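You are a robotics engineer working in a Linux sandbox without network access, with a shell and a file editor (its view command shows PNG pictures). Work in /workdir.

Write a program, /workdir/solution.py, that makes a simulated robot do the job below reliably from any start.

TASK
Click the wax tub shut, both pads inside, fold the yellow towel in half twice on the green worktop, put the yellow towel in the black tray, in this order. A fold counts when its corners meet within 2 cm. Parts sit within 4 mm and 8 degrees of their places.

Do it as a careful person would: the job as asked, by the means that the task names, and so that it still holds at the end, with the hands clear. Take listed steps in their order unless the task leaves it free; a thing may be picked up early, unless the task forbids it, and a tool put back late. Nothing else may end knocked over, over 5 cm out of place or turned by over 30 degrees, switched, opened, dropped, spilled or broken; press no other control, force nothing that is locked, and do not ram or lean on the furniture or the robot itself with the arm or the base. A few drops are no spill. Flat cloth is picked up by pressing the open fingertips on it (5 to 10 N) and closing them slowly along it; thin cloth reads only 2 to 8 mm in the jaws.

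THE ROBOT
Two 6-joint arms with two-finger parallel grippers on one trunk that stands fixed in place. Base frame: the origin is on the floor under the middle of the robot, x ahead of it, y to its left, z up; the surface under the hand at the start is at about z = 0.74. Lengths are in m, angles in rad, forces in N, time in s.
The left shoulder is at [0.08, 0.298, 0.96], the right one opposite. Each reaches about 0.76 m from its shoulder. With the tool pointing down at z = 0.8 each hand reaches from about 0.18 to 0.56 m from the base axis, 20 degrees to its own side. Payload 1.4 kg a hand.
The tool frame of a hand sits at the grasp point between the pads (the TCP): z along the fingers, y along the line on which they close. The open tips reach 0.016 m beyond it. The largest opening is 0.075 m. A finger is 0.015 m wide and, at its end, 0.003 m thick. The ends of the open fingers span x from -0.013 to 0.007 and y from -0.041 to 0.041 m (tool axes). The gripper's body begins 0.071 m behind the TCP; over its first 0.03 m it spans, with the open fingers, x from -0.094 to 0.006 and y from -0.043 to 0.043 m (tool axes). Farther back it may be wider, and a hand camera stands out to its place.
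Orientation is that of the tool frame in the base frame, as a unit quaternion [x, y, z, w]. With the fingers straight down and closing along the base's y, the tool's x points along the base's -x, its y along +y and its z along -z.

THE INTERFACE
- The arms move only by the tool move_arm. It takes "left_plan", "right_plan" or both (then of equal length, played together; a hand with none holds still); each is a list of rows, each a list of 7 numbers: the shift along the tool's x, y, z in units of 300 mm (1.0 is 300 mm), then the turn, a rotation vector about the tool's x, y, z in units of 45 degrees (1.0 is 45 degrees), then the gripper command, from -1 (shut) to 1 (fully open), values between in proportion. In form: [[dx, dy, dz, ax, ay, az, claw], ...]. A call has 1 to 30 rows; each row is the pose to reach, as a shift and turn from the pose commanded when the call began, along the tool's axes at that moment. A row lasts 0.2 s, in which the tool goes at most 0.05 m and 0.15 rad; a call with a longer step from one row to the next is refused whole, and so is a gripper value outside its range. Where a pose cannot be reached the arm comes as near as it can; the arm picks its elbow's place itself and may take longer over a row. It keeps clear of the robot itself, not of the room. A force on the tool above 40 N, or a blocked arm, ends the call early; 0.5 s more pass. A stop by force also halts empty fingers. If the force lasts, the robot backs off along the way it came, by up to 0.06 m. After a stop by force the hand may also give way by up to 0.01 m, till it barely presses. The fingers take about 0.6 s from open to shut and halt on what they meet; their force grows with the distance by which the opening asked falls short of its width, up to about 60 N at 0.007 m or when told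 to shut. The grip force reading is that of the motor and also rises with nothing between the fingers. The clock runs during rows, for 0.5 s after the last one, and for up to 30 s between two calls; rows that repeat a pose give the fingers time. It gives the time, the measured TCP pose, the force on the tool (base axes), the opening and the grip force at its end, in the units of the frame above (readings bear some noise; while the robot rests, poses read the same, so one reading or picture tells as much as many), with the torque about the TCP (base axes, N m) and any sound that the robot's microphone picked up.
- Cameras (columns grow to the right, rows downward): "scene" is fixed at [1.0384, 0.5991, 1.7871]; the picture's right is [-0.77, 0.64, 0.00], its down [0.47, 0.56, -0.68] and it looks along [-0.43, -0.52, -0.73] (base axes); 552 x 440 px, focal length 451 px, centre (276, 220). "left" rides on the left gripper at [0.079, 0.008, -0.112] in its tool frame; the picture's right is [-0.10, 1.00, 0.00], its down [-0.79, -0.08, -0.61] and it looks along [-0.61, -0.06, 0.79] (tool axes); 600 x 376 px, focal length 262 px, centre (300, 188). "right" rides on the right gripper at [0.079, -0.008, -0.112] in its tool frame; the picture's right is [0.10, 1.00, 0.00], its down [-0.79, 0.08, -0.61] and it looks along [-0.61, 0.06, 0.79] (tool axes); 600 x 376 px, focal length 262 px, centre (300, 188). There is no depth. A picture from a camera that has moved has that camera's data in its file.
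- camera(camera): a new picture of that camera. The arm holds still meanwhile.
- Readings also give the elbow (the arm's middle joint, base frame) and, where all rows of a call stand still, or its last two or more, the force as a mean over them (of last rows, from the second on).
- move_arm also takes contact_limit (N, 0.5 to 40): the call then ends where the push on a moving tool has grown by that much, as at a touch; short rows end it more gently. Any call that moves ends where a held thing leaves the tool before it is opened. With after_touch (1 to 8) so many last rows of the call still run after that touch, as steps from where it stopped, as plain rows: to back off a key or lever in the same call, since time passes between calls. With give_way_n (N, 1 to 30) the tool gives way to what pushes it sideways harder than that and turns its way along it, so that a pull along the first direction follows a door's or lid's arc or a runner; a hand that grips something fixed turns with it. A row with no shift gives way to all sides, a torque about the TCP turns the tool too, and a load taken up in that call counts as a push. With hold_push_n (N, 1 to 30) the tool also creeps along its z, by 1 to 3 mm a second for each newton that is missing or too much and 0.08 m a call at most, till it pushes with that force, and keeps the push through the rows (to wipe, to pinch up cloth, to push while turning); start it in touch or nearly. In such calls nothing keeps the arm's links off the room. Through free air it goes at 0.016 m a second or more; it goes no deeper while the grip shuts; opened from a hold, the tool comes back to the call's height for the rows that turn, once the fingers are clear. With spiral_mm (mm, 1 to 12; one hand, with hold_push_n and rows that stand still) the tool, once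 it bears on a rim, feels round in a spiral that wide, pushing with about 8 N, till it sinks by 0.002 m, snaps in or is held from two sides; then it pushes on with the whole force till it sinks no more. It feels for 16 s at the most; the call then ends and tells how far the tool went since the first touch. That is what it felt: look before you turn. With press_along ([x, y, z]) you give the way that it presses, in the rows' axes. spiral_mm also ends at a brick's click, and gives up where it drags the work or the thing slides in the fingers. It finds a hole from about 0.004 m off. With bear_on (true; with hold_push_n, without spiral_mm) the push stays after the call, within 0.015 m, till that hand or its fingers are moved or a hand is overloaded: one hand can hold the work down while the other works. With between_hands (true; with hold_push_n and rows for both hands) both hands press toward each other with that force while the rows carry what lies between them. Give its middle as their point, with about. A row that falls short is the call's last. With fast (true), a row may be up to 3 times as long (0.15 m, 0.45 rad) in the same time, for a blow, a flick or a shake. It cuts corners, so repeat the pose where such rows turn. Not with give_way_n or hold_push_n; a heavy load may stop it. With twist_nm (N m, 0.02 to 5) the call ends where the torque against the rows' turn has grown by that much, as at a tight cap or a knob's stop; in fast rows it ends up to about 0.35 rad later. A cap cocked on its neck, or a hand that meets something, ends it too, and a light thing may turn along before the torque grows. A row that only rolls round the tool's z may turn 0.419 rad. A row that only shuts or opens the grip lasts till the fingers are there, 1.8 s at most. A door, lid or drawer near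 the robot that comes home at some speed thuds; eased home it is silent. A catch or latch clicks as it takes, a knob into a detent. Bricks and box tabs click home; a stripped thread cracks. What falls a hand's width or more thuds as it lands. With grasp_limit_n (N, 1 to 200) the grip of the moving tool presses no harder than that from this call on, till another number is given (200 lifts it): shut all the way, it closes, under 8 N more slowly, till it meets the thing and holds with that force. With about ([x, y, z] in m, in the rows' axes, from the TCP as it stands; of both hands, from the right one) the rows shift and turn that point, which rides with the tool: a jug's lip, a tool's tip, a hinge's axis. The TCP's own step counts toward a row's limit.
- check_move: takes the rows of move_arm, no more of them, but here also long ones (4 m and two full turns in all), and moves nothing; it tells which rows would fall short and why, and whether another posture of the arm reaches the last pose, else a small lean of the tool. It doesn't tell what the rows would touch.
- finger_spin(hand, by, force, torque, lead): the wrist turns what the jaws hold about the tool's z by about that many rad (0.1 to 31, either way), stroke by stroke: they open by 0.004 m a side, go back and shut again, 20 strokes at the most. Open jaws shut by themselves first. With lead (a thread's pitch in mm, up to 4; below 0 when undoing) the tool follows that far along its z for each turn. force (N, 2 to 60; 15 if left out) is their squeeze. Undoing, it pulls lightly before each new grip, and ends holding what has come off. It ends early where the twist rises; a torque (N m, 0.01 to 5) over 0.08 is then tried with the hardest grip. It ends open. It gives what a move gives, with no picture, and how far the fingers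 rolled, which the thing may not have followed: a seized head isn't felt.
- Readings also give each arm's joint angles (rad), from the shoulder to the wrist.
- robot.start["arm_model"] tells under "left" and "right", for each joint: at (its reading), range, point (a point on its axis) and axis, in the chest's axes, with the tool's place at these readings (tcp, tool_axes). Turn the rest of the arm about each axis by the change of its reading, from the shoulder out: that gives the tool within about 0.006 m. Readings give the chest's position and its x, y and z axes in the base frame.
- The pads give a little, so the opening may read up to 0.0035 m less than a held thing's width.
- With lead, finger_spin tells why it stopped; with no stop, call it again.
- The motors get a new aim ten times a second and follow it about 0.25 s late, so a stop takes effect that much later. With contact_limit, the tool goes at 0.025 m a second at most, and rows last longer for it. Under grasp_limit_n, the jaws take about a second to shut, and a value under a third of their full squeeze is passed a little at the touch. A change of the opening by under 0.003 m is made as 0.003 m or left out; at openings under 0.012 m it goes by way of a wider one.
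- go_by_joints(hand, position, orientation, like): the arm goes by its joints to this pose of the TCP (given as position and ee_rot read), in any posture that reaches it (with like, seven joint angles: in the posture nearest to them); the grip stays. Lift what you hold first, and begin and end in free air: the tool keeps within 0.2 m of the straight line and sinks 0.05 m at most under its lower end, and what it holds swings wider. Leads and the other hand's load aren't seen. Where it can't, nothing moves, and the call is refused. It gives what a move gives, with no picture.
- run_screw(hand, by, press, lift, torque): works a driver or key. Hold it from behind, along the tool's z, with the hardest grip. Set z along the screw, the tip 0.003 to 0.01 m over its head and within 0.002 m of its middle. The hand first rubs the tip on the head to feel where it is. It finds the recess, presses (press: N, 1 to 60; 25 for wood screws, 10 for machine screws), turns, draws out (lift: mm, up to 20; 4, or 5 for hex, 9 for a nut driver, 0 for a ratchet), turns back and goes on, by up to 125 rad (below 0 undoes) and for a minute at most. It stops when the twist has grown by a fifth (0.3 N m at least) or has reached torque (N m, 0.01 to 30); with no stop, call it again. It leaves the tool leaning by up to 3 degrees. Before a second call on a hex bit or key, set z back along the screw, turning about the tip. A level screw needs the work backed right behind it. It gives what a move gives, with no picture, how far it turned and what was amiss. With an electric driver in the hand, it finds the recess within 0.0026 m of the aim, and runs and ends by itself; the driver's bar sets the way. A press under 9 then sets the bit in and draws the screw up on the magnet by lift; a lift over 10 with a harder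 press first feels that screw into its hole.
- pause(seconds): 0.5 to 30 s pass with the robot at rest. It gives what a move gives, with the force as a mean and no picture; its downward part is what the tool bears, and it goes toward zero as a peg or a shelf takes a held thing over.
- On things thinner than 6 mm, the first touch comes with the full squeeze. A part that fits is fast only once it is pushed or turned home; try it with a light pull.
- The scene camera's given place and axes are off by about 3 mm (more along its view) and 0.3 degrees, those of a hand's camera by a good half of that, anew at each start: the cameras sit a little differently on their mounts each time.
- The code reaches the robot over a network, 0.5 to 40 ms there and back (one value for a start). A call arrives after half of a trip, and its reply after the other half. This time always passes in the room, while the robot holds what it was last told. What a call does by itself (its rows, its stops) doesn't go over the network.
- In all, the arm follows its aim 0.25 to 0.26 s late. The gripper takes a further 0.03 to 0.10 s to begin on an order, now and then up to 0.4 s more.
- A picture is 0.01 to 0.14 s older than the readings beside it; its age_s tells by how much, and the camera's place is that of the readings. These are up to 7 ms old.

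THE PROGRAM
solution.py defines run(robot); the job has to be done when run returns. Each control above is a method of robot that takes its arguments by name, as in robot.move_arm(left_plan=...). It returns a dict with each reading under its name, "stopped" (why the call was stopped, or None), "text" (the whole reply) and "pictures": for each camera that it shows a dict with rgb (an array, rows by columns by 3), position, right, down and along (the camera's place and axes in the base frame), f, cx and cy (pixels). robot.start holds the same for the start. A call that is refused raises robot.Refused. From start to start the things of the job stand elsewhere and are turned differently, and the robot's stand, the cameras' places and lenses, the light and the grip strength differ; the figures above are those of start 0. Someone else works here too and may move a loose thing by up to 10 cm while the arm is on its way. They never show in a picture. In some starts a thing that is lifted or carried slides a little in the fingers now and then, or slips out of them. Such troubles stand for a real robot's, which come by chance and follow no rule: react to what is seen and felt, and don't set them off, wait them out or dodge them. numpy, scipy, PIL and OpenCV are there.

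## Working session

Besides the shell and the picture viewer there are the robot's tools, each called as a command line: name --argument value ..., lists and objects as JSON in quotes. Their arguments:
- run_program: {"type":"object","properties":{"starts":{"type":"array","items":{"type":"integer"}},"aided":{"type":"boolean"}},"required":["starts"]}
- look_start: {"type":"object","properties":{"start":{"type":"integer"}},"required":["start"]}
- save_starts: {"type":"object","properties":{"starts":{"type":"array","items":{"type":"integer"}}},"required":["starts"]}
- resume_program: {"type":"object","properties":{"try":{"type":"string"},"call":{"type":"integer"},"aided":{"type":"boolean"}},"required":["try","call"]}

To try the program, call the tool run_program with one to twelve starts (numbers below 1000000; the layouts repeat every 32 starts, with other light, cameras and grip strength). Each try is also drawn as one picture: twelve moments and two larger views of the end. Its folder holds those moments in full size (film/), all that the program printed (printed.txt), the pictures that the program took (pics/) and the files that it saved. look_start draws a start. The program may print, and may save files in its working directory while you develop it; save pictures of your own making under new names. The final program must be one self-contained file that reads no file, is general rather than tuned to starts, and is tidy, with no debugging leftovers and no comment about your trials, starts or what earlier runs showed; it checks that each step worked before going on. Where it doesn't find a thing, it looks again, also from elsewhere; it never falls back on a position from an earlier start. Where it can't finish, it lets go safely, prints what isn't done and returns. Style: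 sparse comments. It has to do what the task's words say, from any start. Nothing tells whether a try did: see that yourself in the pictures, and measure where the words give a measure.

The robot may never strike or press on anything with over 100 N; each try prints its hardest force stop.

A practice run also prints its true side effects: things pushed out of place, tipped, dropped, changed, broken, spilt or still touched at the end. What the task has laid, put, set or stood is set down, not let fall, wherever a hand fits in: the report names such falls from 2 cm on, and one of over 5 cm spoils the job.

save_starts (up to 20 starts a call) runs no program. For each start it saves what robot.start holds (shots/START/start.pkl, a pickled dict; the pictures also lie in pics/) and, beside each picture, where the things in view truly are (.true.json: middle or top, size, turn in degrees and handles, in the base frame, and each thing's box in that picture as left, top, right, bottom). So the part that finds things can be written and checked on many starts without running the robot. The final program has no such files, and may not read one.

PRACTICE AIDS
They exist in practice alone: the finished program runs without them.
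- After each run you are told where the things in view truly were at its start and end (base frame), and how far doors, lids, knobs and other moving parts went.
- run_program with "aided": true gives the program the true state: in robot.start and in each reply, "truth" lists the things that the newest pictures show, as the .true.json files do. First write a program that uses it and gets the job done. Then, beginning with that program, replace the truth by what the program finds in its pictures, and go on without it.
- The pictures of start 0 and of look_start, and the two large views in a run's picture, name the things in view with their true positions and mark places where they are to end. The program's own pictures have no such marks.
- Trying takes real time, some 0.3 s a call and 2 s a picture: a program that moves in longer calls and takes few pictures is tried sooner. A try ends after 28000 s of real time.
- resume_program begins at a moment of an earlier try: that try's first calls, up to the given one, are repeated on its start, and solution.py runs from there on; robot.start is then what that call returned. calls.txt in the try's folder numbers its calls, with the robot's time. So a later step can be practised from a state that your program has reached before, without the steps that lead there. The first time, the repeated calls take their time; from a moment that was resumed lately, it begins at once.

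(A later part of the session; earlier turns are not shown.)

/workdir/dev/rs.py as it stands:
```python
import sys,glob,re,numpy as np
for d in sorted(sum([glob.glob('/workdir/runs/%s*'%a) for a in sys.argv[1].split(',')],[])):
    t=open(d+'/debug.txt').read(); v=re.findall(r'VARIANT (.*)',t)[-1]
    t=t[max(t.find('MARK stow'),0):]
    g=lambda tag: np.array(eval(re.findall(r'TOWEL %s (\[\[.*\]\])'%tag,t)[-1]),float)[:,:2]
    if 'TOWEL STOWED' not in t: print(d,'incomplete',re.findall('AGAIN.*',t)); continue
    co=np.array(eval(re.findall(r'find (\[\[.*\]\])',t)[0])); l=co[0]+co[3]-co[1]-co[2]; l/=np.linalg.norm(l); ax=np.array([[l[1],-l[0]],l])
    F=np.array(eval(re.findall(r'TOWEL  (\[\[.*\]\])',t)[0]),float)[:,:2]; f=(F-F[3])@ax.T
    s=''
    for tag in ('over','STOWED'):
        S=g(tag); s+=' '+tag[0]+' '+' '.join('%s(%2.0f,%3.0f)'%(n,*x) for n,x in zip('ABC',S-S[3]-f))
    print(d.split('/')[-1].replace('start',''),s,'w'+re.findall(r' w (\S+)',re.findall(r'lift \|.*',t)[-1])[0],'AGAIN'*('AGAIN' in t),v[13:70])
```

run_program --starts '[243,295,269,257,236,289,218,229]' --aided true

```text
start 243: the program ran to its end; ended at 154 s after 126 calls; force stops 0; side effects: none; picture: runs/104_start243/film.png
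truly, at the start (base frame, m): wax tub middle [0.488, 0.405, 0.772], turned 141.0 degrees; wax pad middle [0.659, 0.24, 0.748], turned 0.0 degrees; wax pad middle [0.575, 0.167, 0.748], turned 83.0 degrees; tub lid middle [0.394, 0.114, 0.747], turned 21.0 degrees; yellow towel middle [0.594, -0.083, 0.744], its own corners [[0.394, 0.059, 0.744], [0.442, -0.28, 0.743], [0.796, -0.234, 0.745], [0.744, 0.118, 0.744]], 98% lying open; green worktop top [0.652, -0.1, 0.74], turned -90.0 degrees; black tray top [0.51, -0.45, 0.744], turned -90.0 degrees
truly, at the end (base frame, m): wax tub middle [0.488, 0.405, 0.772], turned 141.0 degrees; wax pad middle [0.659, 0.24, 0.748], turned 0.0 degrees; wax pad middle [0.575, 0.167, 0.748], turned 83.0 degrees; tub lid middle [0.394, 0.114, 0.747], turned 21.0 degrees; yellow towel middle [0.511, -0.456, 0.756], its own corners [[0.58, -0.359, 0.752], [0.586, -0.356, 0.755], [0.592, -0.369, 0.764], [0.587, -0.362, 0.747]], 26% lying open; green worktop top [0.652, -0.1, 0.74], turned -90.0 degrees; black tray top [0.51, -0.45, 0.744], turned -90.0 degrees; black tray middle [0.51, -0.45, 0.76], turned -90.0 degrees

start 295: the program ran to its end; ended at 131 s after 119 calls; force stops 0; side effects: none; picture: runs/104_start295/film.png
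truly, at the start (base frame, m): wax tub middle [0.348, 0.074, 0.772], turned -9.0 degrees; wax pad middle [0.602, 0.16, 0.748], turned -11.0 degrees; wax pad middle [0.492, 0.323, 0.748], turned -154.0 degrees; tub lid middle [0.326, 0.177, 0.747], turned -41.0 degrees; yellow towel middle [0.472, -0.128, 0.744], its own corners [[0.272, 0.014, 0.744], [0.32, -0.326, 0.743], [0.674, -0.278, 0.745], [0.621, 0.073, 0.744]], 98% lying open; green worktop top [0.602, -0.15, 0.74], turned -90.0 degrees; black tray top [0.46, -0.5, 0.744], turned -90.0 degrees
truly, at the end (base frame, m): wax tub middle [0.348, 0.074, 0.772], turned -9.0 degrees; wax pad middle [0.602, 0.16, 0.748], turned -11.0 degrees; wax pad middle [0.492, 0.323, 0.748], turned -154.0 degrees; tub lid middle [0.326, 0.177, 0.747], turned -41.0 degrees; yellow towel middle [0.461, -0.5, 0.756], its own corners [[0.52, -0.401, 0.752], [0.525, -0.39, 0.754], [0.53, -0.401, 0.763], [0.525, -0.402, 0.747]], 26% lying open; green worktop top [0.602, -0.15, 0.74], turned -90.0 degrees; black tray top [0.46, -0.5, 0.744], turned -90.0 degrees; black tray middle [0.46, -0.5, 0.76], turned -90.0 degrees

start 269: the program ran to its end; ended at 113 s after 105 calls; force stops 0; side effects: none; picture: runs/104_start269/film.png
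truly, at the start (base frame, m): wax tub middle [0.321, 0.298, 0.772], turned 103.0 degrees; wax pad middle [0.533, 0.477, 0.748], turned 91.0 degrees; wax pad middle [0.515, 0.34, 0.748], turned 45.0 degrees; tub lid middle [0.343, 0.492, 0.747], turned -7.0 degrees; yellow towel middle [0.552, 0.073, 0.744], its own corners [[0.38, 0.248, 0.744], [0.368, -0.095, 0.743], [0.725, -0.111, 0.745], [0.734, 0.245, 0.744]], 98% lying open; green worktop top [0.602, 0.05, 0.74], turned -90.0 degrees; black tray top [0.46, -0.3, 0.744], turned -90.0 degrees; black tray middle [0.46, -0.3, 0.76], turned -90.0 degrees
truly, at the end (base frame, m): wax tub middle [0.321, 0.298, 0.772], turned 103.0 degrees; wax pad middle [0.533, 0.477, 0.748], turned 91.0 degrees; wax pad middle [0.515, 0.34, 0.748], turned 45.0 degrees; tub lid middle [0.343, 0.492, 0.747], turned -7.0 degrees; yellow towel middle [0.458, -0.302, 0.756], its own corners [[0.536, -0.217, 0.753], [0.55, -0.215, 0.751], [0.556, -0.231, 0.76], [0.542, -0.216, 0.747]], 27% lying open; green worktop top [0.602, 0.05, 0.74], turned -90.0 degrees; black tray top [0.46, -0.3, 0.744], turned -90.0 degrees; black tray middle [0.46, -0.3, 0.76], turned -90.0 degrees

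start 257: the program ran to its end; ended at 122 s after 103 calls; force stops 0; side effects: none; picture: runs/104_start257/film.png
truly, at the start (base frame, m): wax tub middle [0.474, 0.49, 0.772], turned -164.0 degrees; wax pad middle [0.36, 0.364, 0.748], turned -97.0 degrees; wax pad middle [0.516, 0.244, 0.748], turned 112.0 degrees; tub lid middle [0.497, 0.383, 0.747], turned -170.0 degrees; yellow towel middle [0.548, 0.026, 0.744], its own corners [[0.344, 0.162, 0.744], [0.402, -0.176, 0.743], [0.754, -0.119, 0.745], [0.692, 0.231, 0.744]], 98% lying open; green worktop top [0.652, 0.0, 0.74], turned -90.0 degrees; black tray top [0.51, -0.35, 0.744], turned -90.0 degrees; black tray middle [0.51, -0.35, 0.76], turned -90.0 degrees
truly, at the end (base frame, m): wax tub middle [0.474, 0.49, 0.772], turned -164.0 degrees; wax pad middle [0.36, 0.364, 0.748], turned -97.0 degrees; wax pad middle [0.516, 0.244, 0.748], turned 112.0 degrees; tub lid middle [0.497, 0.383, 0.747], turned -170.0 degrees; yellow towel middle [0.51, -0.346, 0.757], its own corners [[0.581, -0.259, 0.753], [0.587, -0.246, 0.752], [0.592, -0.257, 0.764], [0.589, -0.259, 0.747]], 26% lying open; green worktop top [0.652, 0.0, 0.74], turned -90.0 degrees; black tray top [0.51, -0.35, 0.744], turned -90.0 degrees; black tray middle [0.51, -0.35, 0.76], turned -90.0 degrees

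start 236: the program ran to its end; ended at 154 s after 130 calls; force stops 0; side effects: none; picture: runs/104_start236/film.png
truly, at the start (base frame, m): wax tub middle [0.291, 0.423, 0.772], turned 179.0 degrees; wax pad middle [0.339, 0.567, 0.748], turned 116.0 degrees; wax pad middle [0.33, 0.327, 0.748], turned -132.0 degrees; tub lid middle [0.546, 0.355, 0.747], turned 164.0 degrees; yellow towel middle [0.479, 0.054, 0.744], its own corners [[0.289, 0.209, 0.744], [0.315, -0.134, 0.743], [0.671, -0.109, 0.745], [0.641, 0.245, 0.744]], 98% lying open; green worktop top [0.552, 0.05, 0.74], turned -90.0 degrees; black tray top [0.41, -0.3, 0.744], turned -90.0 degrees; black tray middle [0.41, -0.3, 0.76], turned -90.0 degrees
truly, at the end (base frame, m): wax tub middle [0.291, 0.423, 0.772], turned 179.0 degrees; wax pad middle [0.339, 0.567, 0.748], turned 116.0 degrees; wax pad middle [0.33, 0.327, 0.748], turned -132.0 degrees; tub lid middle [0.546, 0.355, 0.747], turned 164.0 degrees; yellow towel middle [0.411, -0.309, 0.756], its own corners [[0.485, -0.211, 0.753], [0.485, -0.214, 0.758], [0.494, -0.226, 0.765], [0.488, -0.211, 0.747]], 26% lying open; green worktop top [0.552, 0.05, 0.74], turned -90.0 degrees; black tray top [0.41, -0.3, 0.744], turned -90.0 degrees; black tray middle [0.41, -0.3, 0.76], turned -90.0 degrees

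start 289: the program ran to its end; ended at 122 s after 101 calls; force stops 0; side effects: none; picture: runs/104_start289/film.png
truly, at the start (base frame, m): wax tub middle [0.474, 0.49, 0.772], turned -164.0 degrees; wax pad middle [0.36, 0.364, 0.748], turned -97.0 degrees; wax pad middle [0.516, 0.244, 0.748], turned 112.0 degrees; tub lid middle [0.497, 0.383, 0.747], turned -170.0 degrees; yellow towel middle [0.548, 0.026, 0.744], its own corners [[0.344, 0.162, 0.744], [0.402, -0.176, 0.743], [0.754, -0.119, 0.745], [0.692, 0.231, 0.744]], 98% lying open; green worktop top [0.652, 0.0, 0.74], turned -90.0 degrees; black tray top [0.51, -0.35, 0.744], turned -90.0 degrees
truly, at the end (base frame, m): wax tub middle [0.474, 0.49, 0.772], turned -164.0 degrees; wax pad middle [0.36, 0.364, 0.748], turned -97.0 degrees; wax pad middle [0.516, 0.244, 0.748], turned 112.0 degrees; tub lid middle [0.497, 0.383, 0.747], turned -170.0 degrees; yellow towel middle [0.509, -0.352, 0.756], its own corners [[0.582, -0.265, 0.752], [0.588, -0.256, 0.75], [0.595, -0.263, 0.762], [0.59, -0.266, 0.747]], 27% lying open; green worktop top [0.652, 0.0, 0.74], turned -90.0 degrees; black tray top [0.51, -0.35, 0.744], turned -90.0 degrees; black tray middle [0.51, -0.35, 0.76], turned -90.0 degrees

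start 218: the program ran to its end; ended at 114 s after 102 calls; force stops 0; side effects: none; picture: runs/104_start218/film.png
truly, at the start (base frame, m): wax tub middle [0.566, 0.531, 0.772], turned 18.0 degrees; wax pad middle [0.428, 0.481, 0.748], turned -167.0 degrees; wax pad middle [0.462, 0.326, 0.748], turned 41.0 degrees; tub lid middle [0.33, 0.576, 0.747], turned -132.0 degrees; yellow towel middle [0.452, 0.058, 0.744], its own corners [[0.254, 0.202, 0.744], [0.298, -0.138, 0.743], [0.652, -0.095, 0.745], [0.604, 0.258, 0.744]], 98% lying open; green worktop top [0.552, 0.05, 0.74], turned -90.0 degrees; black tray top [0.41, -0.3, 0.744], turned -90.0 degrees; black tray middle [0.41, -0.3, 0.76], turned -90.0 degrees
truly, at the end (base frame, m): wax tub middle [0.566, 0.531, 0.772], turned 18.0 degrees; wax pad middle [0.428, 0.481, 0.748], turned -167.0 degrees; wax pad middle [0.462, 0.326, 0.748], turned 41.0 degrees; tub lid middle [0.33, 0.576, 0.747], turned -132.0 degrees; yellow towel middle [0.406, -0.296, 0.756], its own corners [[0.481, -0.203, 0.752], [0.482, -0.201, 0.758], [0.489, -0.211, 0.764], [0.484, -0.203, 0.747]], 26% lying open; green worktop top [0.552, 0.05, 0.74], turned -90.0 degrees; black tray top [0.41, -0.3, 0.744], turned -90.0 degrees; black tray middle [0.41, -0.3, 0.76], turned -90.0 degrees

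start 229: the program ran to its end; ended at 109 s after 102 calls; force stops 0; side effects: none; picture: runs/104_start229/film.png
truly, at the start (base frame, m): wax tub middle [0.343, 0.304, 0.772], turned -173.0 degrees; wax pad middle [0.528, 0.32, 0.748], turned 60.0 degrees; wax pad middle [0.434, 0.446, 0.748], turned -103.0 degrees; tub lid middle [0.209, 0.316, 0.747], turned -86.0 degrees; yellow towel middle [0.45, 0.013, 0.744], its own corners [[0.25, 0.155, 0.744], [0.299, -0.185, 0.743], [0.652, -0.137, 0.745], [0.599, 0.214, 0.744]], 98% lying open; green worktop top [0.502, 0.0, 0.74], turned -90.0 degrees; black tray top [0.36, -0.35, 0.744], turned -90.0 degrees; black tray middle [0.36, -0.35, 0.76], turned -90.0 degrees
truly, at the end (base frame, m): wax tub middle [0.343, 0.304, 0.772], turned -173.0 degrees; wax pad middle [0.528, 0.32, 0.748], turned 60.0 degrees; wax pad middle [0.434, 0.446, 0.748], turned -103.0 degrees; tub lid middle [0.209, 0.316, 0.747], turned -86.0 degrees; yellow towel middle [0.362, -0.345, 0.756], its own corners [[0.433, -0.251, 0.752], [0.442, -0.25, 0.755], [0.446, -0.261, 0.763], [0.441, -0.255, 0.748]], 26% lying open; green worktop top [0.502, 0.0, 0.74], turned -90.0 degrees; black tray top [0.36, -0.35, 0.744], turned -90.0 degrees; black tray middle [0.36, -0.35, 0.76], turned -90.0 degrees
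```

```bash
cd /workdir && python3 dev/d2.py 104; python3 dev/rs.py 104 | sed 's/ o A([^)]*) B([^)]*) C([^)]*)//' | cut -c1-60
```

```text
 218  -4  -1  -5  13  14 -88  -7  -1  -1 -10  11  -2   5   2  -8  12  16 13 
 229  -9   3  -0  17  17 -91  -1  -1   2  -3  10   1   5   5  -6  16   8 12 
 236  -5   1  -7  12  14 -87  -5   2  -5 -12  15  -3   6  -3 -15  17  20 14 AGAIN
 243  -8   2   5  18  18 -87  -1  -2   3  -3   9  -1   5   6  -7  16   4 9 AGAIN
 257 -10   2  -2  17  17 -93  -4  -5   9  -0  10  -2   3  13   2  14  12 9 
 269 -10   2  -1  11  11 -87   1   3   6  -7  14   8  14   1 -15  24  12 5 
 289  -9  -0  -5  14  15 -92  -1  -1   8   0  10  -2   5  10   3  13  16 32 
 295  -7   3   2  20  20 -84  -1  -4   5   3   8   0   5  12   1  12   0 10 AGAIN
       a  ya   b  yb  m1 tip exB exC eyB eyC  m2 sxB sxC syB syC  mS pitch
      -8   1  -2  15  16 -88  -2  -1   3  -4  11  -0   6   6  -6  16  11
     2.1 1.5 3.7 3.0 2.7 2.8 2.6 2.5 4.2 5.0 2.2 3.3 3.1 5.3 6.7 3.8 6.2
104_218  S A( 2,  0) B( 5,  3) C( 6,  2) w14.2  'r1': (0.144
104_229  S A( 1, -0) B( 2,  3) C( 6, -3) w13.1  'r1': (0.144
104_236  S A( 2, -2) B( 3,  1) C( 5, -3) w11.0 AGAIN 'r1': (
104_243  S A( 2,  1) B(-0,  3) C( 7, -4) w11.8 AGAIN 'r1': (
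104_257  S A( 2, -1) B( 2,  4) C( 8,  2) w13.9  'r1': (0.144
104_269  S A( 2, -3) B( 7, -5) C(11, -8) w14.2  'r1': (0.144
104_289  S A( 0,  1) B(-1,  2) C( 6,  3) w12.2  'r1': (0.144
104_295  S A( 3, -2) B( 0,  7) C( 9, -3) w12.2 AGAIN 'r1': (
```

```bash
cd /workdir && cat dev/variants.txt && cat src/d_towel.py
```

```text
{'all': dict(notub=1, r1=(.144,.146), k1=(.1,.14), lim1=(-.03,.03), r2=.143, k2=.1, lim2=(-.01,.036), sh=.006)}


class Hold:
    """A hand's hold on an edge of the cloth; inward leads from that edge across the cloth."""

    def __init__(self, arm, edge, inward, yaw, bite, tilt=0.0):
        self.arm, self.edge, self.inward, self.yaw = arm, edge, inward, yaw
        self.opening, self.tilt, self.pitch = bite + 0.006, tilt, 0.0
        self.grip, self.target, self.radius, self.flat = None, None, None, 0

    def facing(self, tilt):
        return rot(np.cross(way(self.yaw), UP) * self.pitch) @ facing(self.yaw, tilt, heading(self.inward))

    def pose(self, p):
        toward = heading(self.inward) if self.inward[0] > 0.7 else self.arm.bearing(p)
        return p, self.arm.leaning(p, self.facing(self.tilt), toward)

    def suit(self, places):
        """Leans the hand forward, for the whole of the hold, till it gets to these places at their tilts."""
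        for self.pitch in np.radians(np.arange(0, 25, 4)):
            if all(self.arm.bend(p, self.facing(tilt)) > 0.8 for p, tilt in places):
                break

    def over(self, height):
        """The pose with the outer fingertip so high above the worktop, just outside the edge."""
        jaws = self.inward * np.cos(self.tilt) + UP * np.sin(self.tilt)
        return self.pose(at(self.edge - self.inward * 0.006, TABLE + height) + jaws * self.opening / 2)

    def arc(self, half, degrees):
        """A pose on the arc round the place where the fold is to lie."""
        angle = np.radians(degrees)
        hinge = at(self.target - self.inward * half, TABLE)
        return self.pose(hinge + self.radius * (1 - self.flat * max(np.sin(2 * angle) - 0.3, 0) / 0.7) * (self.inward * np.cos(angle) + UP * np.sin(angle)))


class Towel:
    """Both hands fold the near edge onto the far one; the right folds the strip and draws it into the tray."""

    def __init__(self, rig):
        self.rig = rig
        self.size = None
        self.holds = []
        self.tries = 0

    def find(self, layers):
        """The towel's corners, if it lies flat in so many layers."""
        def corners_in(view):
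            corners = towel_corners(view, TABLE + 0.004 * layers)
            if corners is None:
                return None
            sides = np.linalg.norm(corners - np.roll(corners, -1, 0), axis=1)
            size = sides[1:].mean() if layers == 1 else self.size
            expected = size / np.array([1 + (layers > 2), 1 + (layers > 1)] * 2)
            debug('find', mm(corners[:, :2]).tolist(), mm(sides - expected))
            tw(self.rig)
            if size > 0.2 and np.all(np.abs(sides - expected - 0.004 * layers) < 0.032 + 0.002 * layers):
                self.size = size
                return corners

        return self.rig.seek(corners_in, "towel, flat and square,")

    def approach(self, holds, locate):
        """Comes down over the edges; locate(hold, view) tells where a hand's edge really is."""
        rig = self.rig
        for height in (0.08, 0.045, 0.045, 0.045):
            rig.move({h.arm: [h.over(height)] for h in holds}, opening=holds[0].opening, hold=2)
            shifts = []
            for hold in holds:
                edge = locate(hold, rig.look(hold.arm))
                debug('approach', hold.arm.name, mm(hold.edge), edge is not None and mm(edge))
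                if edge is None or norm(edge[:2] - hold.edge[:2]) > 0.04:
                    raise Again("the towel isn't where it was seen")
                shifts.append(norm(edge[:2] - hold.edge[:2]))
                hold.edge = edge
            if height < 0.05 and max(shifts) < 0.009:
                return
        raise Again("the towel's edge can't be made out")

    def pinch(self, holds, layers):
        """Sets one finger on the cloth and the other on the worktop beside it, presses, shuts them slowly and lifts."""
        rig, arms, height = self.rig, [hold.arm for hold in holds], 0.016 + 0.004 * layers
        rig.move({h.arm: [h.over(height)] for h in holds}, step=0.012)
        rig.settle({h.arm: h.over(height)[0] for h in holds}, across=0.0015, height=0.005)
        rig.move({h.arm: [h.over(-0.002)] for h in holds}, step=0.005)
        if any(arm.p[2] > TABLE + 0.025 for arm in arms):
            raise Again("a finger has landed on something")
        self.holds = holds
        for hold in holds:
            hold.grip = hold.arm.p
        for _ in range(4):
            rig.play({arm: [(rig.bearing_on(arm, -7 * UP), arm.opening)] * 2 for arm in arms})
            show(rig, 'pressed', arms)
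            # The jaws take no step under 3 mm without opening first.
            plans, steps = {}, min(16 if holds[0].tilt else 8, int(min(arm.opening for arm in arms) / 0.0033))
            for hold, arm in zip(holds, arms):
                # A tilted hand has to sink as it shuts, to keep its outer finger down.
                sink = np.linalg.pinv(arm.fk(arm.q)[2]) @ np.r_[-UP * np.sin(hold.tilt) * arm.opening / 2, 0, 0, 0]
                plans[arm] = [(arm.sent + sink * t, arm.opening * (1 - t)) for t in np.arange(1, steps + 1) / steps]
            if not rig.play(plans, grasp_limit_n=200) or any(arm.width < 0.012 for arm in arms):
                break
            for arm in arms:
                arm.opening = arm.width
        rig.grip(arms, 0.0, rows=1)
        show(rig, 'shut', arms)
        self.carry({arm: [(at(arm.p, TABLE + 0.04), arm.R)] for arm in arms}, step=0.012)
        shots(rig, 'lift', arms, False)
        least = {1: 0.0018, 2: 0.005, 4: 0.0114 if self.tries == 1 else 0.0096}[layers] * (1 if self.tries < 3 else 0.8)
        if any(arm.width < least for arm in arms):
            raise Again("the jaws hold too few layers")

    def carry(self, paths, step=0.02, hold=1):
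        """Moves with the cloth in hand."""
        for _ in range(3):
            stop = self.rig.move(paths, step=step, hold=hold)
            if any(arm.width < 0.0012 for arm in paths):
                raise Again("the towel has slipped")
            if not stop:
                return
            paths = {arm: path[-1:] for arm, path in paths.items()}
        raise Again("the hand is held up")

    def let_go(self):
        """Lowers what the hands hold, opens them and lifts them clear."""
        rig, holds, self.holds = self.rig, self.holds, []
        if holds:
            rig.move({h.arm: [h.pose(at(h.arm.p, TABLE + 0.02))] for h in holds}, step=0.012, contact_limit=12)
            rig.grip([h.arm for h in holds], holds[0].opening, rows=2)
            rig.move({h.arm: [h.pose(at(h.arm.p, TABLE + 0.1))] for h in holds})

    def corner(self, arm, guess, normals):
        """A corner that lies on the worktop and its edges' normals, as the scene camera or else the hand sees them."""
        for camera in (None, arm):
            found = find_corner(self.rig.look(camera).towel_border(guess[2]), guess, normals, 0.12, 0.05)
            debug('corner', 'hand' if camera else 'scene', arm.name, found and mm(found[0]))
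            if found:
                return found
        raise Again("a far corner can't be seen")

    def overhang(self, hold, layers):
        """How far the held edge would lie beyond the opposite one, reckoned from where the fold is; None if that is hidden."""
        probe = hold.target + way(hold.yaw) * 0.04
        for camera in (hold.arm, None):
            view, half = self.rig.look(camera), 0.07 if camera or layers > 1 else 0.15
            far = rounded_edge(view, probe, hold.inward, 0.0025 * layers, half, 0.02)
            fold = rounded_edge(view, probe - hold.inward * self.size / 2, -hold.inward, 0.01 * layers - 0.003, half, 0.04)
            if far is not None and fold is not None:
                debug('overhang', hold.arm.name, [round(1000 * (self.size - 2 * (far - fold) @ hold.inward)), 'h' if camera else 's'], 'radius', mm(hold.radius))
                return self.size - 2 * (far - fold) @ hold.inward
        return None

    def lay(self, holds, layers, low, high):
        """Lays the held edge on the opposite one, and lays it anew till its overhang is between low and high."""
        half, angles, aim = self.size / 2, (90, 65, 42, 22, 7 + 2 * layers), 0.7 * low + 0.3 * high
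        for tries_left in range(3, -1, -1):
            self.carry({h.arm: [h.arc(half, angle) for angle in angles] for h in holds})
            overs = [self.overhang(hold, layers) for hold in holds]
            show(self.rig, 'laid', [h.arm for h in holds])
            tw(self.rig, 'laid')
            if not tries_left or all(over is None or low < over <= high for over in overs):
                return
            # A fold rolls on when it is pulled, but goes back only when it is lifted.
            too_far = any(over and over > high for over in overs)
            back = (25, 45, 75, 100, 65) if too_far else (25,)
            self.carry({h.arm: [h.arc(half, angle) for angle in back] for h in holds}, step=0.025, hold=0)
            for hold, over in zip(holds, overs):
                if over and over > high:
                    hold.radius -= np.clip(0.45 * (over - aim), 0.006, 0.016)
                elif over and over <= low:
                    hold.radius += np.clip(0.7 * (aim - over), 0.005, 0.016)
            angles, low = angles[-3:], min(low, -0.003)

    def first_fold(self):
        rig, inset = self.rig, 0.015
        tray = rig.seek(find_tray, "tray")
        corners = self.find(1)
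        scene, half = rig.look(), self.size / 2
        ahead, left = towel_axes(corners)
        holds = [Hold(arm, corner - left * arm.side * inset, ahead, heading(-left * arm.side), 0.03)
                 for arm, corner in zip(rig.arms, corners)]

        def near_corner(hold, view):
            side = left * hold.arm.side
            found = find_corner(view.towel_border(), hold.edge + side * inset, [-ahead, side], 0.1)
            return found and found[0] - side * inset

        self.approach(holds, near_corner)
        self.pinch(holds, 1)
        # The far edge is drawn within reach, as far as leaves the fold on the worktop and room beside tray and tub.
        far = max(0.49, worktop_edge(scene) + 0.028 + half * (1 + abs(left[0])))
        middle, apart = (holds[0].edge + holds[1].edge) / 2, (holds[0].grip - holds[1].grip) @ left + 0.004
        miss = ((holds[0].grip + holds[1].grip) / 2 - middle) @ left
        middle = middle + ahead * (max(far - 0.25, 0.228 + half * abs(left[0])) - middle[0])
        shifts = [max(0.052 - beside(tray, middle + ahead * 0.17 - left * half), 0.0)]
        shifts += [(foot - middle) @ left - half - 0.05 for foot in find_round(scene, "tub")]
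        debug('shifts', mm(shifts))
        middle = middle + left * np.clip(min(shifts), -0.02, 0.04)
        self.carry({h.arm: [h.pose(at(middle + left * h.arm.side * apart / 2, TABLE + 0.17))] for h in holds})
        for hold in holds:
            hold.target, hold.radius = at(hold.arm.p + ahead * 0.25, CLOTH), P['r1'][hold.arm is rig.right]
            hold.flat = P['k1'][hold.arm is rig.right]
        self.carry({h.arm: [h.arc(half, 90)] for h in holds})
        ends = [self.corner(h.arm, h.target + left * h.arm.side * inset, [ahead, left * h.arm.side])[0] for h in holds]
        tw(rig, 'far')
        left = unit(ends[0] - ends[1])
        # The top layer's right corner is to fall a little short: inside the second fold it gains on the outer one.
        middle = (ends[0] + ends[1]) / 2 + left * (P['sh'] + miss)
        for hold in holds:
            hold.target = middle + left * hold.arm.side * apart / 2
            hold.inward, hold.yaw = np.cross(left, UP), heading(-left * hold.arm.side)
        self.lay(holds, 1, *P['lim1'])
        self.holds = []
        rig.grip(rig.arms, 0.035, rows=2)
        # The open fingers comb the rolled-up edge flat.
        rig.move({h.arm: [h.pose(at(h.arm.p + h.inward * 0.045, TABLE + 0.027))] for h in holds}, step=0.012)
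        rig.move({h.arm: [h.pose(at(h.arm.p - h.inward * 0.04, TABLE + 0.1))] for h in holds})
        shots(rig, 'FOLD1', None, False)

    def take_side(self, hold, back, layers, tray):
        """Takes hold of the right edge, so far back from its far corner."""
        rig, left, ahead = self.rig, hold.inward, way(hold.yaw)
        room = beside(tray, hold.edge)
        debug('room', mm(room))
        if room < 0.028:
            p, R = hold.pose(at(hold.edge + left * 0.08, TABLE + 0.0025 * layers - 0.005))
            rig.slide(hold.arm, p, R, left * (0.045 - min(room, 0.028)), 0.05)
            raise Again("the towel lies too close to the tray")

        def locate(hold, view):
            top = TABLE + 0.0055 * layers
            rim = edge_line(view.towel_border(top), at(hold.edge + ahead * back + left * 0.08, top), ahead)
            edge = edge_line(view.towel_border(TABLE + 0.003 * layers), hold.edge, -left, 0.05)
            return edge and edge[0] + ahead * ((rim[0] - edge[0]) @ ahead - back if rim else 0)

        self.approach([hold], locate)
        self.pinch([hold], layers)

    def second_fold(self):
        rig, arm, half = self.rig, self.rig.right, self.size / 2
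        tray, back = rig.seek(find_tray, "tray"), half / 2 - 0.007
        corners = self.find(2)
        ahead, left = towel_axes(corners)
        hold = Hold(arm, corners[2] - ahead * back, left, heading(ahead), 0.048, 0.13)
        crease = rounded_edge(rig.look(), corners[1] + left * 0.05, -ahead, 0.007, 0.045, 0.025)
        # The left edge is drawn within reach, as far as leaves the fold clear of the tray.
        target = corners[3] - ahead * back - left * 0.02
        while norm((target - arm.base)[:2]) > 0.42 and beside(tray, target) > half + 0.075:
            target = target - left * 0.005
        top, lean = at(target - left * 0.255, TABLE + 0.16), -0.2
        hold.suit([(hold.edge, hold.tilt), (top, 0), (top + left * 0.09, 0), (target - left * 0.04 + UP * 0.02, lean)])
        debug('pitch', np.degrees(hold.pitch))
        self.take_side(hold, back, 2, tray)
        if crease is not None:
            # The two layers' edges needn't be flush; the crease tells where they end on average.
            back += np.clip(half - (hold.grip - crease) @ ahead - back, -0.012, 0.012) / 2
        debug('back', mm(back))
        hold.tilt, hold.target, hold.radius = 0.0, target, P['r2'] + 0.01 * hold.pitch
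        hold.flat = P['k2']
        rise = at(max(hold.edge, top, key=lambda p: p @ left), TABLE + 0.12)
        self.carry({arm: [hold.pose(rise), hold.pose(top), hold.arc(half, 100)]})
        corner, normals = self.corner(arm, at(target + ahead * back, TABLE + 0.008), [left, ahead])
        tw(rig, 'far')
        left = unit(left + normals[0])
        ahead = np.cross(left, UP)
        far = rounded_edge(rig.look(), corner - left * 0.05, ahead, 0.003, 0.045, 0.025)
        back += 0.003 if far is None else (corner - far) @ ahead - 0.001
        debug('back', mm(back))
        hold.target, hold.inward, hold.yaw, hold.tilt = corner - ahead * back, left, heading(ahead), lean
        self.lay([hold], 2, *P['lim2'])
        debug('lean', np.degrees(np.arcsin(arm.R[:, 2] @ hold.inward)))
        self.holds = []
        rig.grip([arm], 0.055, rows=2)
        rig.move({arm: [hold.pose(arm.p + left * 0.01 + UP * 0.03), hold.pose(at(arm.p - left * 0.02, TABLE + 0.12))]}, step=0.015)
        shots(rig, 'FOLD2', [arm], True)

    def stow(self):
        """Takes the stack by its fold; the free edges trail over the tray's rim, so that none of them turns under."""
        rig, arm, nearer = self.rig, self.rig.right, 0.028
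        tray = rig.seek(find_tray, "tray")
        corners = self.find(4)
        ahead, left = towel_axes(corners)
        hold = Hold(arm, (corners[1] + corners[2]) / 2 - ahead * nearer, left, heading(ahead), *((0.058, 0.26) if self.tries == 1 else (0.068, 0.2)))

        def way_in(middle, turn):
            return [middle - way(turn) * 0.022 + way(turn + np.pi / 2) * across + UP * height for across, height in
                    ((0.125, 0.074), (0.05, 0.074), (-0.005, 0.07), (-0.028, 0.058), (-0.042, 0.035))]

        hold.suit([(p, hold.tilt) for p in [hold.edge] + way_in(*tray)])
        self.take_side(hold, self.size / 4 + nearer, 4, tray)
        self.carry({arm: [hold.pose(at(hold.edge + left * 0.01, TABLE + 0.062))]}, step=0.012)
        for part in (slice(0, 3), slice(3, 5)):
            tray = find_tray(rig.look()) or tray
            hold.yaw, hold.inward = tray[1], way(tray[1] + np.pi / 2)
            self.carry({arm: [hold.pose(p) for p in way_in(*tray)[part]]}, step=0.015)
            shots(rig, 'mid' if part.start else 'over', [arm], False)
        for _ in range(2):
            view = rig.look()
            tray = find_tray(view) or tray
            trailing = towel_extent(view, tray)[1, 1]
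            debug('trailing', mm(trailing))
            if not 0.112 < trailing < 0.2 or beside(tray, arm.p) < 0.05 - TRAY:
                break
            self.carry({arm: [hold.pose(arm.p - hold.inward * min(trailing - 0.1, 0.03))]}, step=0.012)
        self.holds = []
        rig.grip([arm], 0.04, rows=4)
        rig.move({arm: [hold.pose(at(arm.p, TABLE + 0.14))]}, step=0.015)
        shots(rig, 'STOWED', [arm], True)
        tray = rig.seek(find_tray, "tray")
        debug('stowed', mm(towel_extent(rig.look(), tray)).tolist())
        if np.abs(towel_extent(rig.look(), tray)).max() > TRAY / 2 - 0.007:
            raise Trouble("the towel doesn't lie inside the tray")

    def do(self, step):
        why = ""
        for self.tries in range(1, 7):
            try:
                return step()
            except Again as again:
                why = str(again)
                debug('AGAIN', again)
                self.let_go()
        raise Trouble(why)
```

```bash
cd /workdir && cat mk.sh dev/final.py src/g_final.py src/f_main.py src/e_survey.py; wc src/*
```

```text
#!/bin/sh
cd /workdir; cat src/a_core.py src/b_vision.py dev/dbg.py "$@" > solution.py; python3 -m py_compile solution.py; date
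import re, sys
parts = ['a_core', 'b_vision', 'c_tub', 'd_towel', 'e_survey', 'g_final']
text = ''.join(open(f'/workdir/src/{p}.py').read() for p in parts)
lines = [l for l in text.split('\n') if not re.match(r'\s*(debug|show|shots|tw)\(', l)]
text = re.sub(r'\n{4,}', '\n\n\n', '\n'.join(lines))
open(sys.argv[1] if len(sys.argv) > 1 else '/workdir/solution.py', 'w').write(text)


def run(robot):
    rig = Rig(robot)
    tub, towel = Tub(rig), Towel(rig)
    steps = [("shutting the tub on both pads", lambda: tub.close(survey(rig))),
             ("the first fold", lambda: towel.do(towel.first_fold)),
             ("the second fold", lambda: towel.do(towel.second_fold)),
             ("laying the towel in the tray", lambda: towel.do(towel.stow))]
    try:
        while steps:
            steps[0][1]()
            steps.pop(0)
    except (Trouble, Again, robot.Refused) as trouble:
        print(f"Not done: {', '.join(name for name, _ in steps)} ({trouble}).")
        for release in (tub.set_down if tub.carried else towel.let_go, lambda: rig.park(rig.arms, OPEN)):
            with suppress(Trouble, Again, robot.Refused):
                release()


def run(robot):
    robot = Counted(robot)
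    rig = Rig(robot)
    P.update(variant(robot))
    tub, towel = Tub(rig), Towel(rig)
    left = ["shutting the tub on both pads", "the first fold", "the second fold", "laying the towel in the tray"]
    try:
        views = survey(rig)
        if not P.get('notub'): tub.close(views)
        left.pop(0)
        for step in (towel.first_fold, towel.second_fold, towel.stow):
            mark(rig, step.__name__, size=towel.size)
            towel.do(step)
            left.pop(0)
    except (Trouble, Again, robot.Refused) as trouble:
        print(f"Not done: {', '.join(left)} ({trouble}).")
        for release in (tub.set_down if tub.carried else towel.let_go, lambda: rig.park(rig.arms, OPEN)):
            with suppress(Trouble, Again, robot.Refused):
                release()
    save()


def survey(rig):
    """Views the worktop from several poses of each hand and calibrates the arms. Returns the views."""
    for _ in range(2):
        scene = rig.look()
        corners = towel_corners(scene)
        if corners is None:
            corners, scene = rig.seek(towel_corners, "towel"), rig.look()
        views = [scene] + [rig.look(arm) for arm in rig.arms]
        for ahead, aside, z, turn in ((0.02, 0.0, 0.97, 0.4), (0.1, 0.03, 0.9, 1.4), (0.0, 0.03, 0.87, -0.1)):
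            goals = {}
            for arm, corner in zip(rig.arms, corners):
                p, R = at(corner + [ahead, arm.side * aside, 0], z), facing(-arm.side * turn)
                p[0] = max(p[0], 0.28)
                while not arm.bend(p, R) and p[0] > 0.28:
                    p = p + 0.02 * unit(at(arm.base - p, 0))
                goals[arm] = [(p, R)]
            rig.move(goals, step=0.04, hold=2, opening=0.0)
            views += [rig.look(arm) for arm in rig.arms]
        counts = calibrate(rig, views, corners)
        debug('calibrated', counts, [np.degrees(a.offsets).round(1) for a in rig.arms])
        if min(counts) >= 6:
            rig.park([rig.right])
            return views
        rig.park(rig.arms)
    raise Trouble("the cameras don't agree on where things lie")
  322  1715 13924 src/a_core.py
  403  2721 20475 src/b_vision.py
  314  1999 16134 src/c_tub.py
  321  2280 17721 src/d_towel.py
   27   154  1288 src/e_survey.py
   22    82   843 src/f_main.py
   18    75   780 src/g_final.py
 1427  9026 71165 total
```

```bash
cd /workdir && cat dev/d2.py; cat dev/dbg.py; echo "{'all': dict(notub=1, r1=(.146,.1475), k1=(.11,.14), lim1=(-.03,.03), r2=.142, k2=.1, lim2=(-.01,.036), sh=.005)}" > dev/variants.txt; ./mk.sh src/c_tub.py src/d_towel.py src/e_survey.py src/f_main.py
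```

```text
import sys,glob,re
import numpy as np
np.set_printoptions(precision=1,suppress=True,linewidth=200)
num=lambda s: np.array(s.split(),float)
out=[]
names='a ya b yb m1 tip exB exC eyB eyC m2 | sxB sxC syB syC mS pitch'.split()
for d in sorted(sum([glob.glob('/workdir/runs/%s_*'%a) for a in sys.argv[1].split(',')],[])):
    T=open(d+'/debug.txt').read()
    if 'TOWEL STOWED' not in T: print(d,'incomplete'); continue
    t1=T[T.find('MARK first'):T.find('MARK second')]; t2=T[T.find('MARK second'):T.find('MARK stow')]
    g=lambda tag,t: np.array(eval(re.findall(r'TOWEL %s (\[\[.*\]\])'%tag,t)[-1]),float)[:,:2]
    F1=g('FOLD1',t1); l=F1[3]-F1[2]; l/=np.linalg.norm(l); ax=np.array([[l[1],-l[0]],l])
    def c(kind,arm,t,true,ax):
        m=re.findall(r'corner %s %s \[(.*?)\]'%(kind,arm),t)
        return (num(m[-1])[:2]-true)@ax.T if m else [np.nan]*2
    o=[*(F1[0]-F1[3])@ax.T,*(F1[1]-F1[2])@ax.T,max(np.linalg.norm(F1[0]-F1[3]),np.linalg.norm(F1[1]-F1[2]))]
    F=g('FOLD2',t2); co=np.array(eval(re.findall(r'find (\[\[.*\]\])',T)[-1])); l=co[0]+co[3]-co[1]-co[2]; l/=np.linalg.norm(l); ax=np.array([[l[1],-l[0]],l])
    tip=num(re.findall(r'laid . r tip \[(.*?)\]',t2)[-1])[:2]
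    mx=lambda X: max(np.linalg.norm(p-q) for p in X for q in X)
    e=(F-F[3])@ax.T; S=g('STOWED',T); s=S-S[3]
    o+=[((tip-F[3])@ax.T)[0],e[1,0],e[2,0],e[1,1],e[2,1],mx(F),s[1,0],s[2,0],s[1,1],s[2,1],mx(S),float(re.findall(r'pitch (\S+)',t2)[-1])]
    out.append(o); print(d.split('/')[-1][9:].rjust(4),' '.join('%3.0f'%x for x in o),' '.join(re.findall(r'overhang right \[(\S+),',t2)),'AGAIN'*('AGAIN' in T[T.find('MARK first'):]))
out=np.array(out); print('    ',' '.join('%3s'%n for n in names if n!='|')); print('    ',' '.join('%3.0f'%x for x in np.nanmean(out,0))); print('    ',' '.join('%3.1f'%x for x in np.nanstd(out,0)))


import pickle, time
np.set_printoptions(precision=4, suppress=True, linewidth=200)
LOG = []
RIG = []
def mm(v): return np.round(np.asarray(v) * 1000, 1)
def debug(*a):
    with open('debug.txt', 'a') as f: print('%6.1f' % (RIG[0].reply['clock'] if RIG else 0), *a, file=f)
_take, _look, _play = Rig.take, Rig.look, Rig.play
def take(self, reply):
    RIG[:] = [self]
    _take(self, reply)
    self.truth = reply.get('truth')
    LOG.append(('move', {k: v for k, v in reply.items() if k != 'pictures'}))
    if reply['stopped']: debug('STOP', reply['stopped'])
    extra = [l for l in reply['text'].split('\n') if not l.startswith(('left_', 'right_', 'clock', 'chest', 'left joints', 'right joints', 'stopped', 'stops so far'))]
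    if extra: debug('TEXT', extra)
def play(self, plans, **o):
    q0 = {a.name: a.motor for a in plans}
    r = _play(self, plans, **o)
    LOG.append(('play', {a.name: dict(q0=q0[a.name], cmd=np.array([x[0] for x in p]), q=a.motor, force=a.force) for a, p in plans.items()}, r))
    return r
def look(self, arm=None):
    name = arm.name if arm else 'scene'
    r = self.robot.camera(camera=name)
    self.truth = r.get('truth')
    v = View(r['pictures'][name], arm, self.scene_fix)
    LOG.append(('pic', name, r['pictures'][name], dict(p=v.p, R=v.R, hand=arm and (arm.p, arm.R, arm.width), fix=[(a.offsets, a.shift) for a in self.arms], scene_fix=self.scene_fix), r.get('truth'), self.reply['clock']))
    return v
Rig.take, Rig.look, Rig.play = take, look, play
def truth(rig, name):
    return [t for t in getattr(rig, 'truth', None) or [] if t['name'] == name]
def true_foot(rig, kind, near):
    T = truth(rig, {'pad': 'wax pad', 'tub': 'wax tub', 'lid': 'tub lid'}[kind])
    if not T: return ''
    t = min(T, key=lambda t: norm(np.array(t['centre']) - near))
    return 'TRUE %s tilt %s' % (mm([*t['centre'][:2], t['foot_top_z'][0]]), t['tilt'])
def show(rig, tag='', arms=None):
    s = tag
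    for a in arms or rig.arms[:1]:
        s += ' | %s tip %s F %s w %.1f g %.0f' % (a.name[0], mm(a.p), a.force.round(1), a.width * 1000, rig.reply[a.name + '_grip_force'])
    debug(s)
def tw(rig, tag=''):
    t = truth(rig, 'yellow towel')
    if t:
        C = np.array(t[0]['own_corners']); debug('   TOWEL', tag, (C * 1000).round().astype(int).tolist(), t[0]['top_z'], t[0]['lies_open']); return C
def save():
    pickle.dump(LOG, open('log.pkl', 'wb'))

LAYOUTS = [[0.304, 0.104, 0.693, -0.206], [0.344, 0.162, 0.754, -0.119], [0.322, 0.102, 0.712, -0.206], [0.281, -0.003, 0.699, -0.273], [0.281, 0.003, 0.673, -0.303], [0.25, 0.155, 0.652, -0.137], [0.381, 0.1, 0.781, -0.196], [0.272, 0.014, 0.674, -0.278], [0.32, 0.005, 0.708, -0.306], [0.3, 0.155, 0.704, -0.135], [0.315, 0.097, 0.684, -0.236], [0.306, 0.124, 0.7, -0.179], [0.289, 0.209, 0.671, -0.109], [0.38, 0.248, 0.725, -0.111], [0.256, 0.057, 0.663, -0.228], [0.287, -0.008, 0.699, -0.286], [0.258, 0.206, 0.635, -0.119], [0.351, 0.201, 0.728, -0.124], [0.271, 0.052, 0.661, -0.257], [0.394, 0.059, 0.796, -0.234], [0.264, 0.123, 0.653, -0.187], [0.256, 0.098, 0.659, -0.193], [0.233, 0.148, 0.631, -0.151], [0.313, 0.134, 0.731, -0.135], [0.25, 0.113, 0.647, -0.186], [0.319, 0.12, 0.715, -0.181], [0.254, 0.202, 0.652, -0.095], [0.297, -0.015, 0.724, -0.269], [0.223, 0.053, 0.649, -0.204], [0.27, 0.229, 0.666, -0.072], [0.264, 0.147, 0.664, -0.148], [0.361, 0.144, 0.757, -0.157]]
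def which(robot):
    C = towel_corners(View(robot.start['pictures']['scene']))
    return int(np.argmin(np.linalg.norm(np.array(LAYOUTS) - np.r_[C[0, :2], C[2, :2]], axis=1)))
class Counted:
    def __init__(self, robot, n=0): self.r, self.n, self.start, self.Refused = robot, n, robot.start, robot.Refused
    def __getattr__(self, name):
        def call(**k):
            self.n += name != 'check_move'
            return getattr(self.r, name)(**k)
        return call
def mark(rig, name, **state):
    robot, rig.robot = rig.robot, None
    pickle.dump(dict(n=robot.n, rig={k: v for k, v in rig.__dict__.items() if k not in ('left', 'right', 'arms')}, arms=[a.__dict__ for a in rig.arms], state=state), open('state_%s.pkl' % name, 'wb'))
    rig.robot = robot
    debug('MARK', name, robot.n)
def restore(robot, path):
    S = pickle.load(open(path, 'rb'))
    rig = Rig.__new__(Rig); rig.__dict__.update(S['rig'])
    rig.arms = rig.left, rig.right = Arm.__new__(Arm), Arm.__new__(Arm)
    for a, d in zip(rig.arms, S['arms']): a.__dict__.update(d)
    rig.robot = Counted(robot, S['n']); RIG[:] = [rig]
    return rig, S['state']
def shots(rig, tag, arms=None, scene=True):
    show(rig, tag, arms or rig.arms)
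    for a in arms or rig.arms: rig.look(a)
    if scene: rig.look()
    return tw(rig, tag)
P = {}
def variant(robot=None, key=None):
    D = eval(open('/workdir/dev/variants.txt').read())
    v = dict(D.get('all', {}), **D.get(which(robot) if key is None else key, {}))
    debug('VARIANT', v)
    return v
def restore_any(robot):
    import glob
    for path in sorted(glob.glob('/workdir/runs/*/state_*.pkl'))[::-1]:
        r = pickle.load(open(path, 'rb'))['rig']['reply']
        if abs(r['clock'] - robot.start['clock']) < 0.35 and norm(np.array(r['right_position']) - robot.start['right_position']) < 0.002:
            rig, state = restore(robot, path)
            debug('RESTORED', path)
            return rig, path
    raise RuntimeError('no state')
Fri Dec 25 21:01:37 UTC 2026
```

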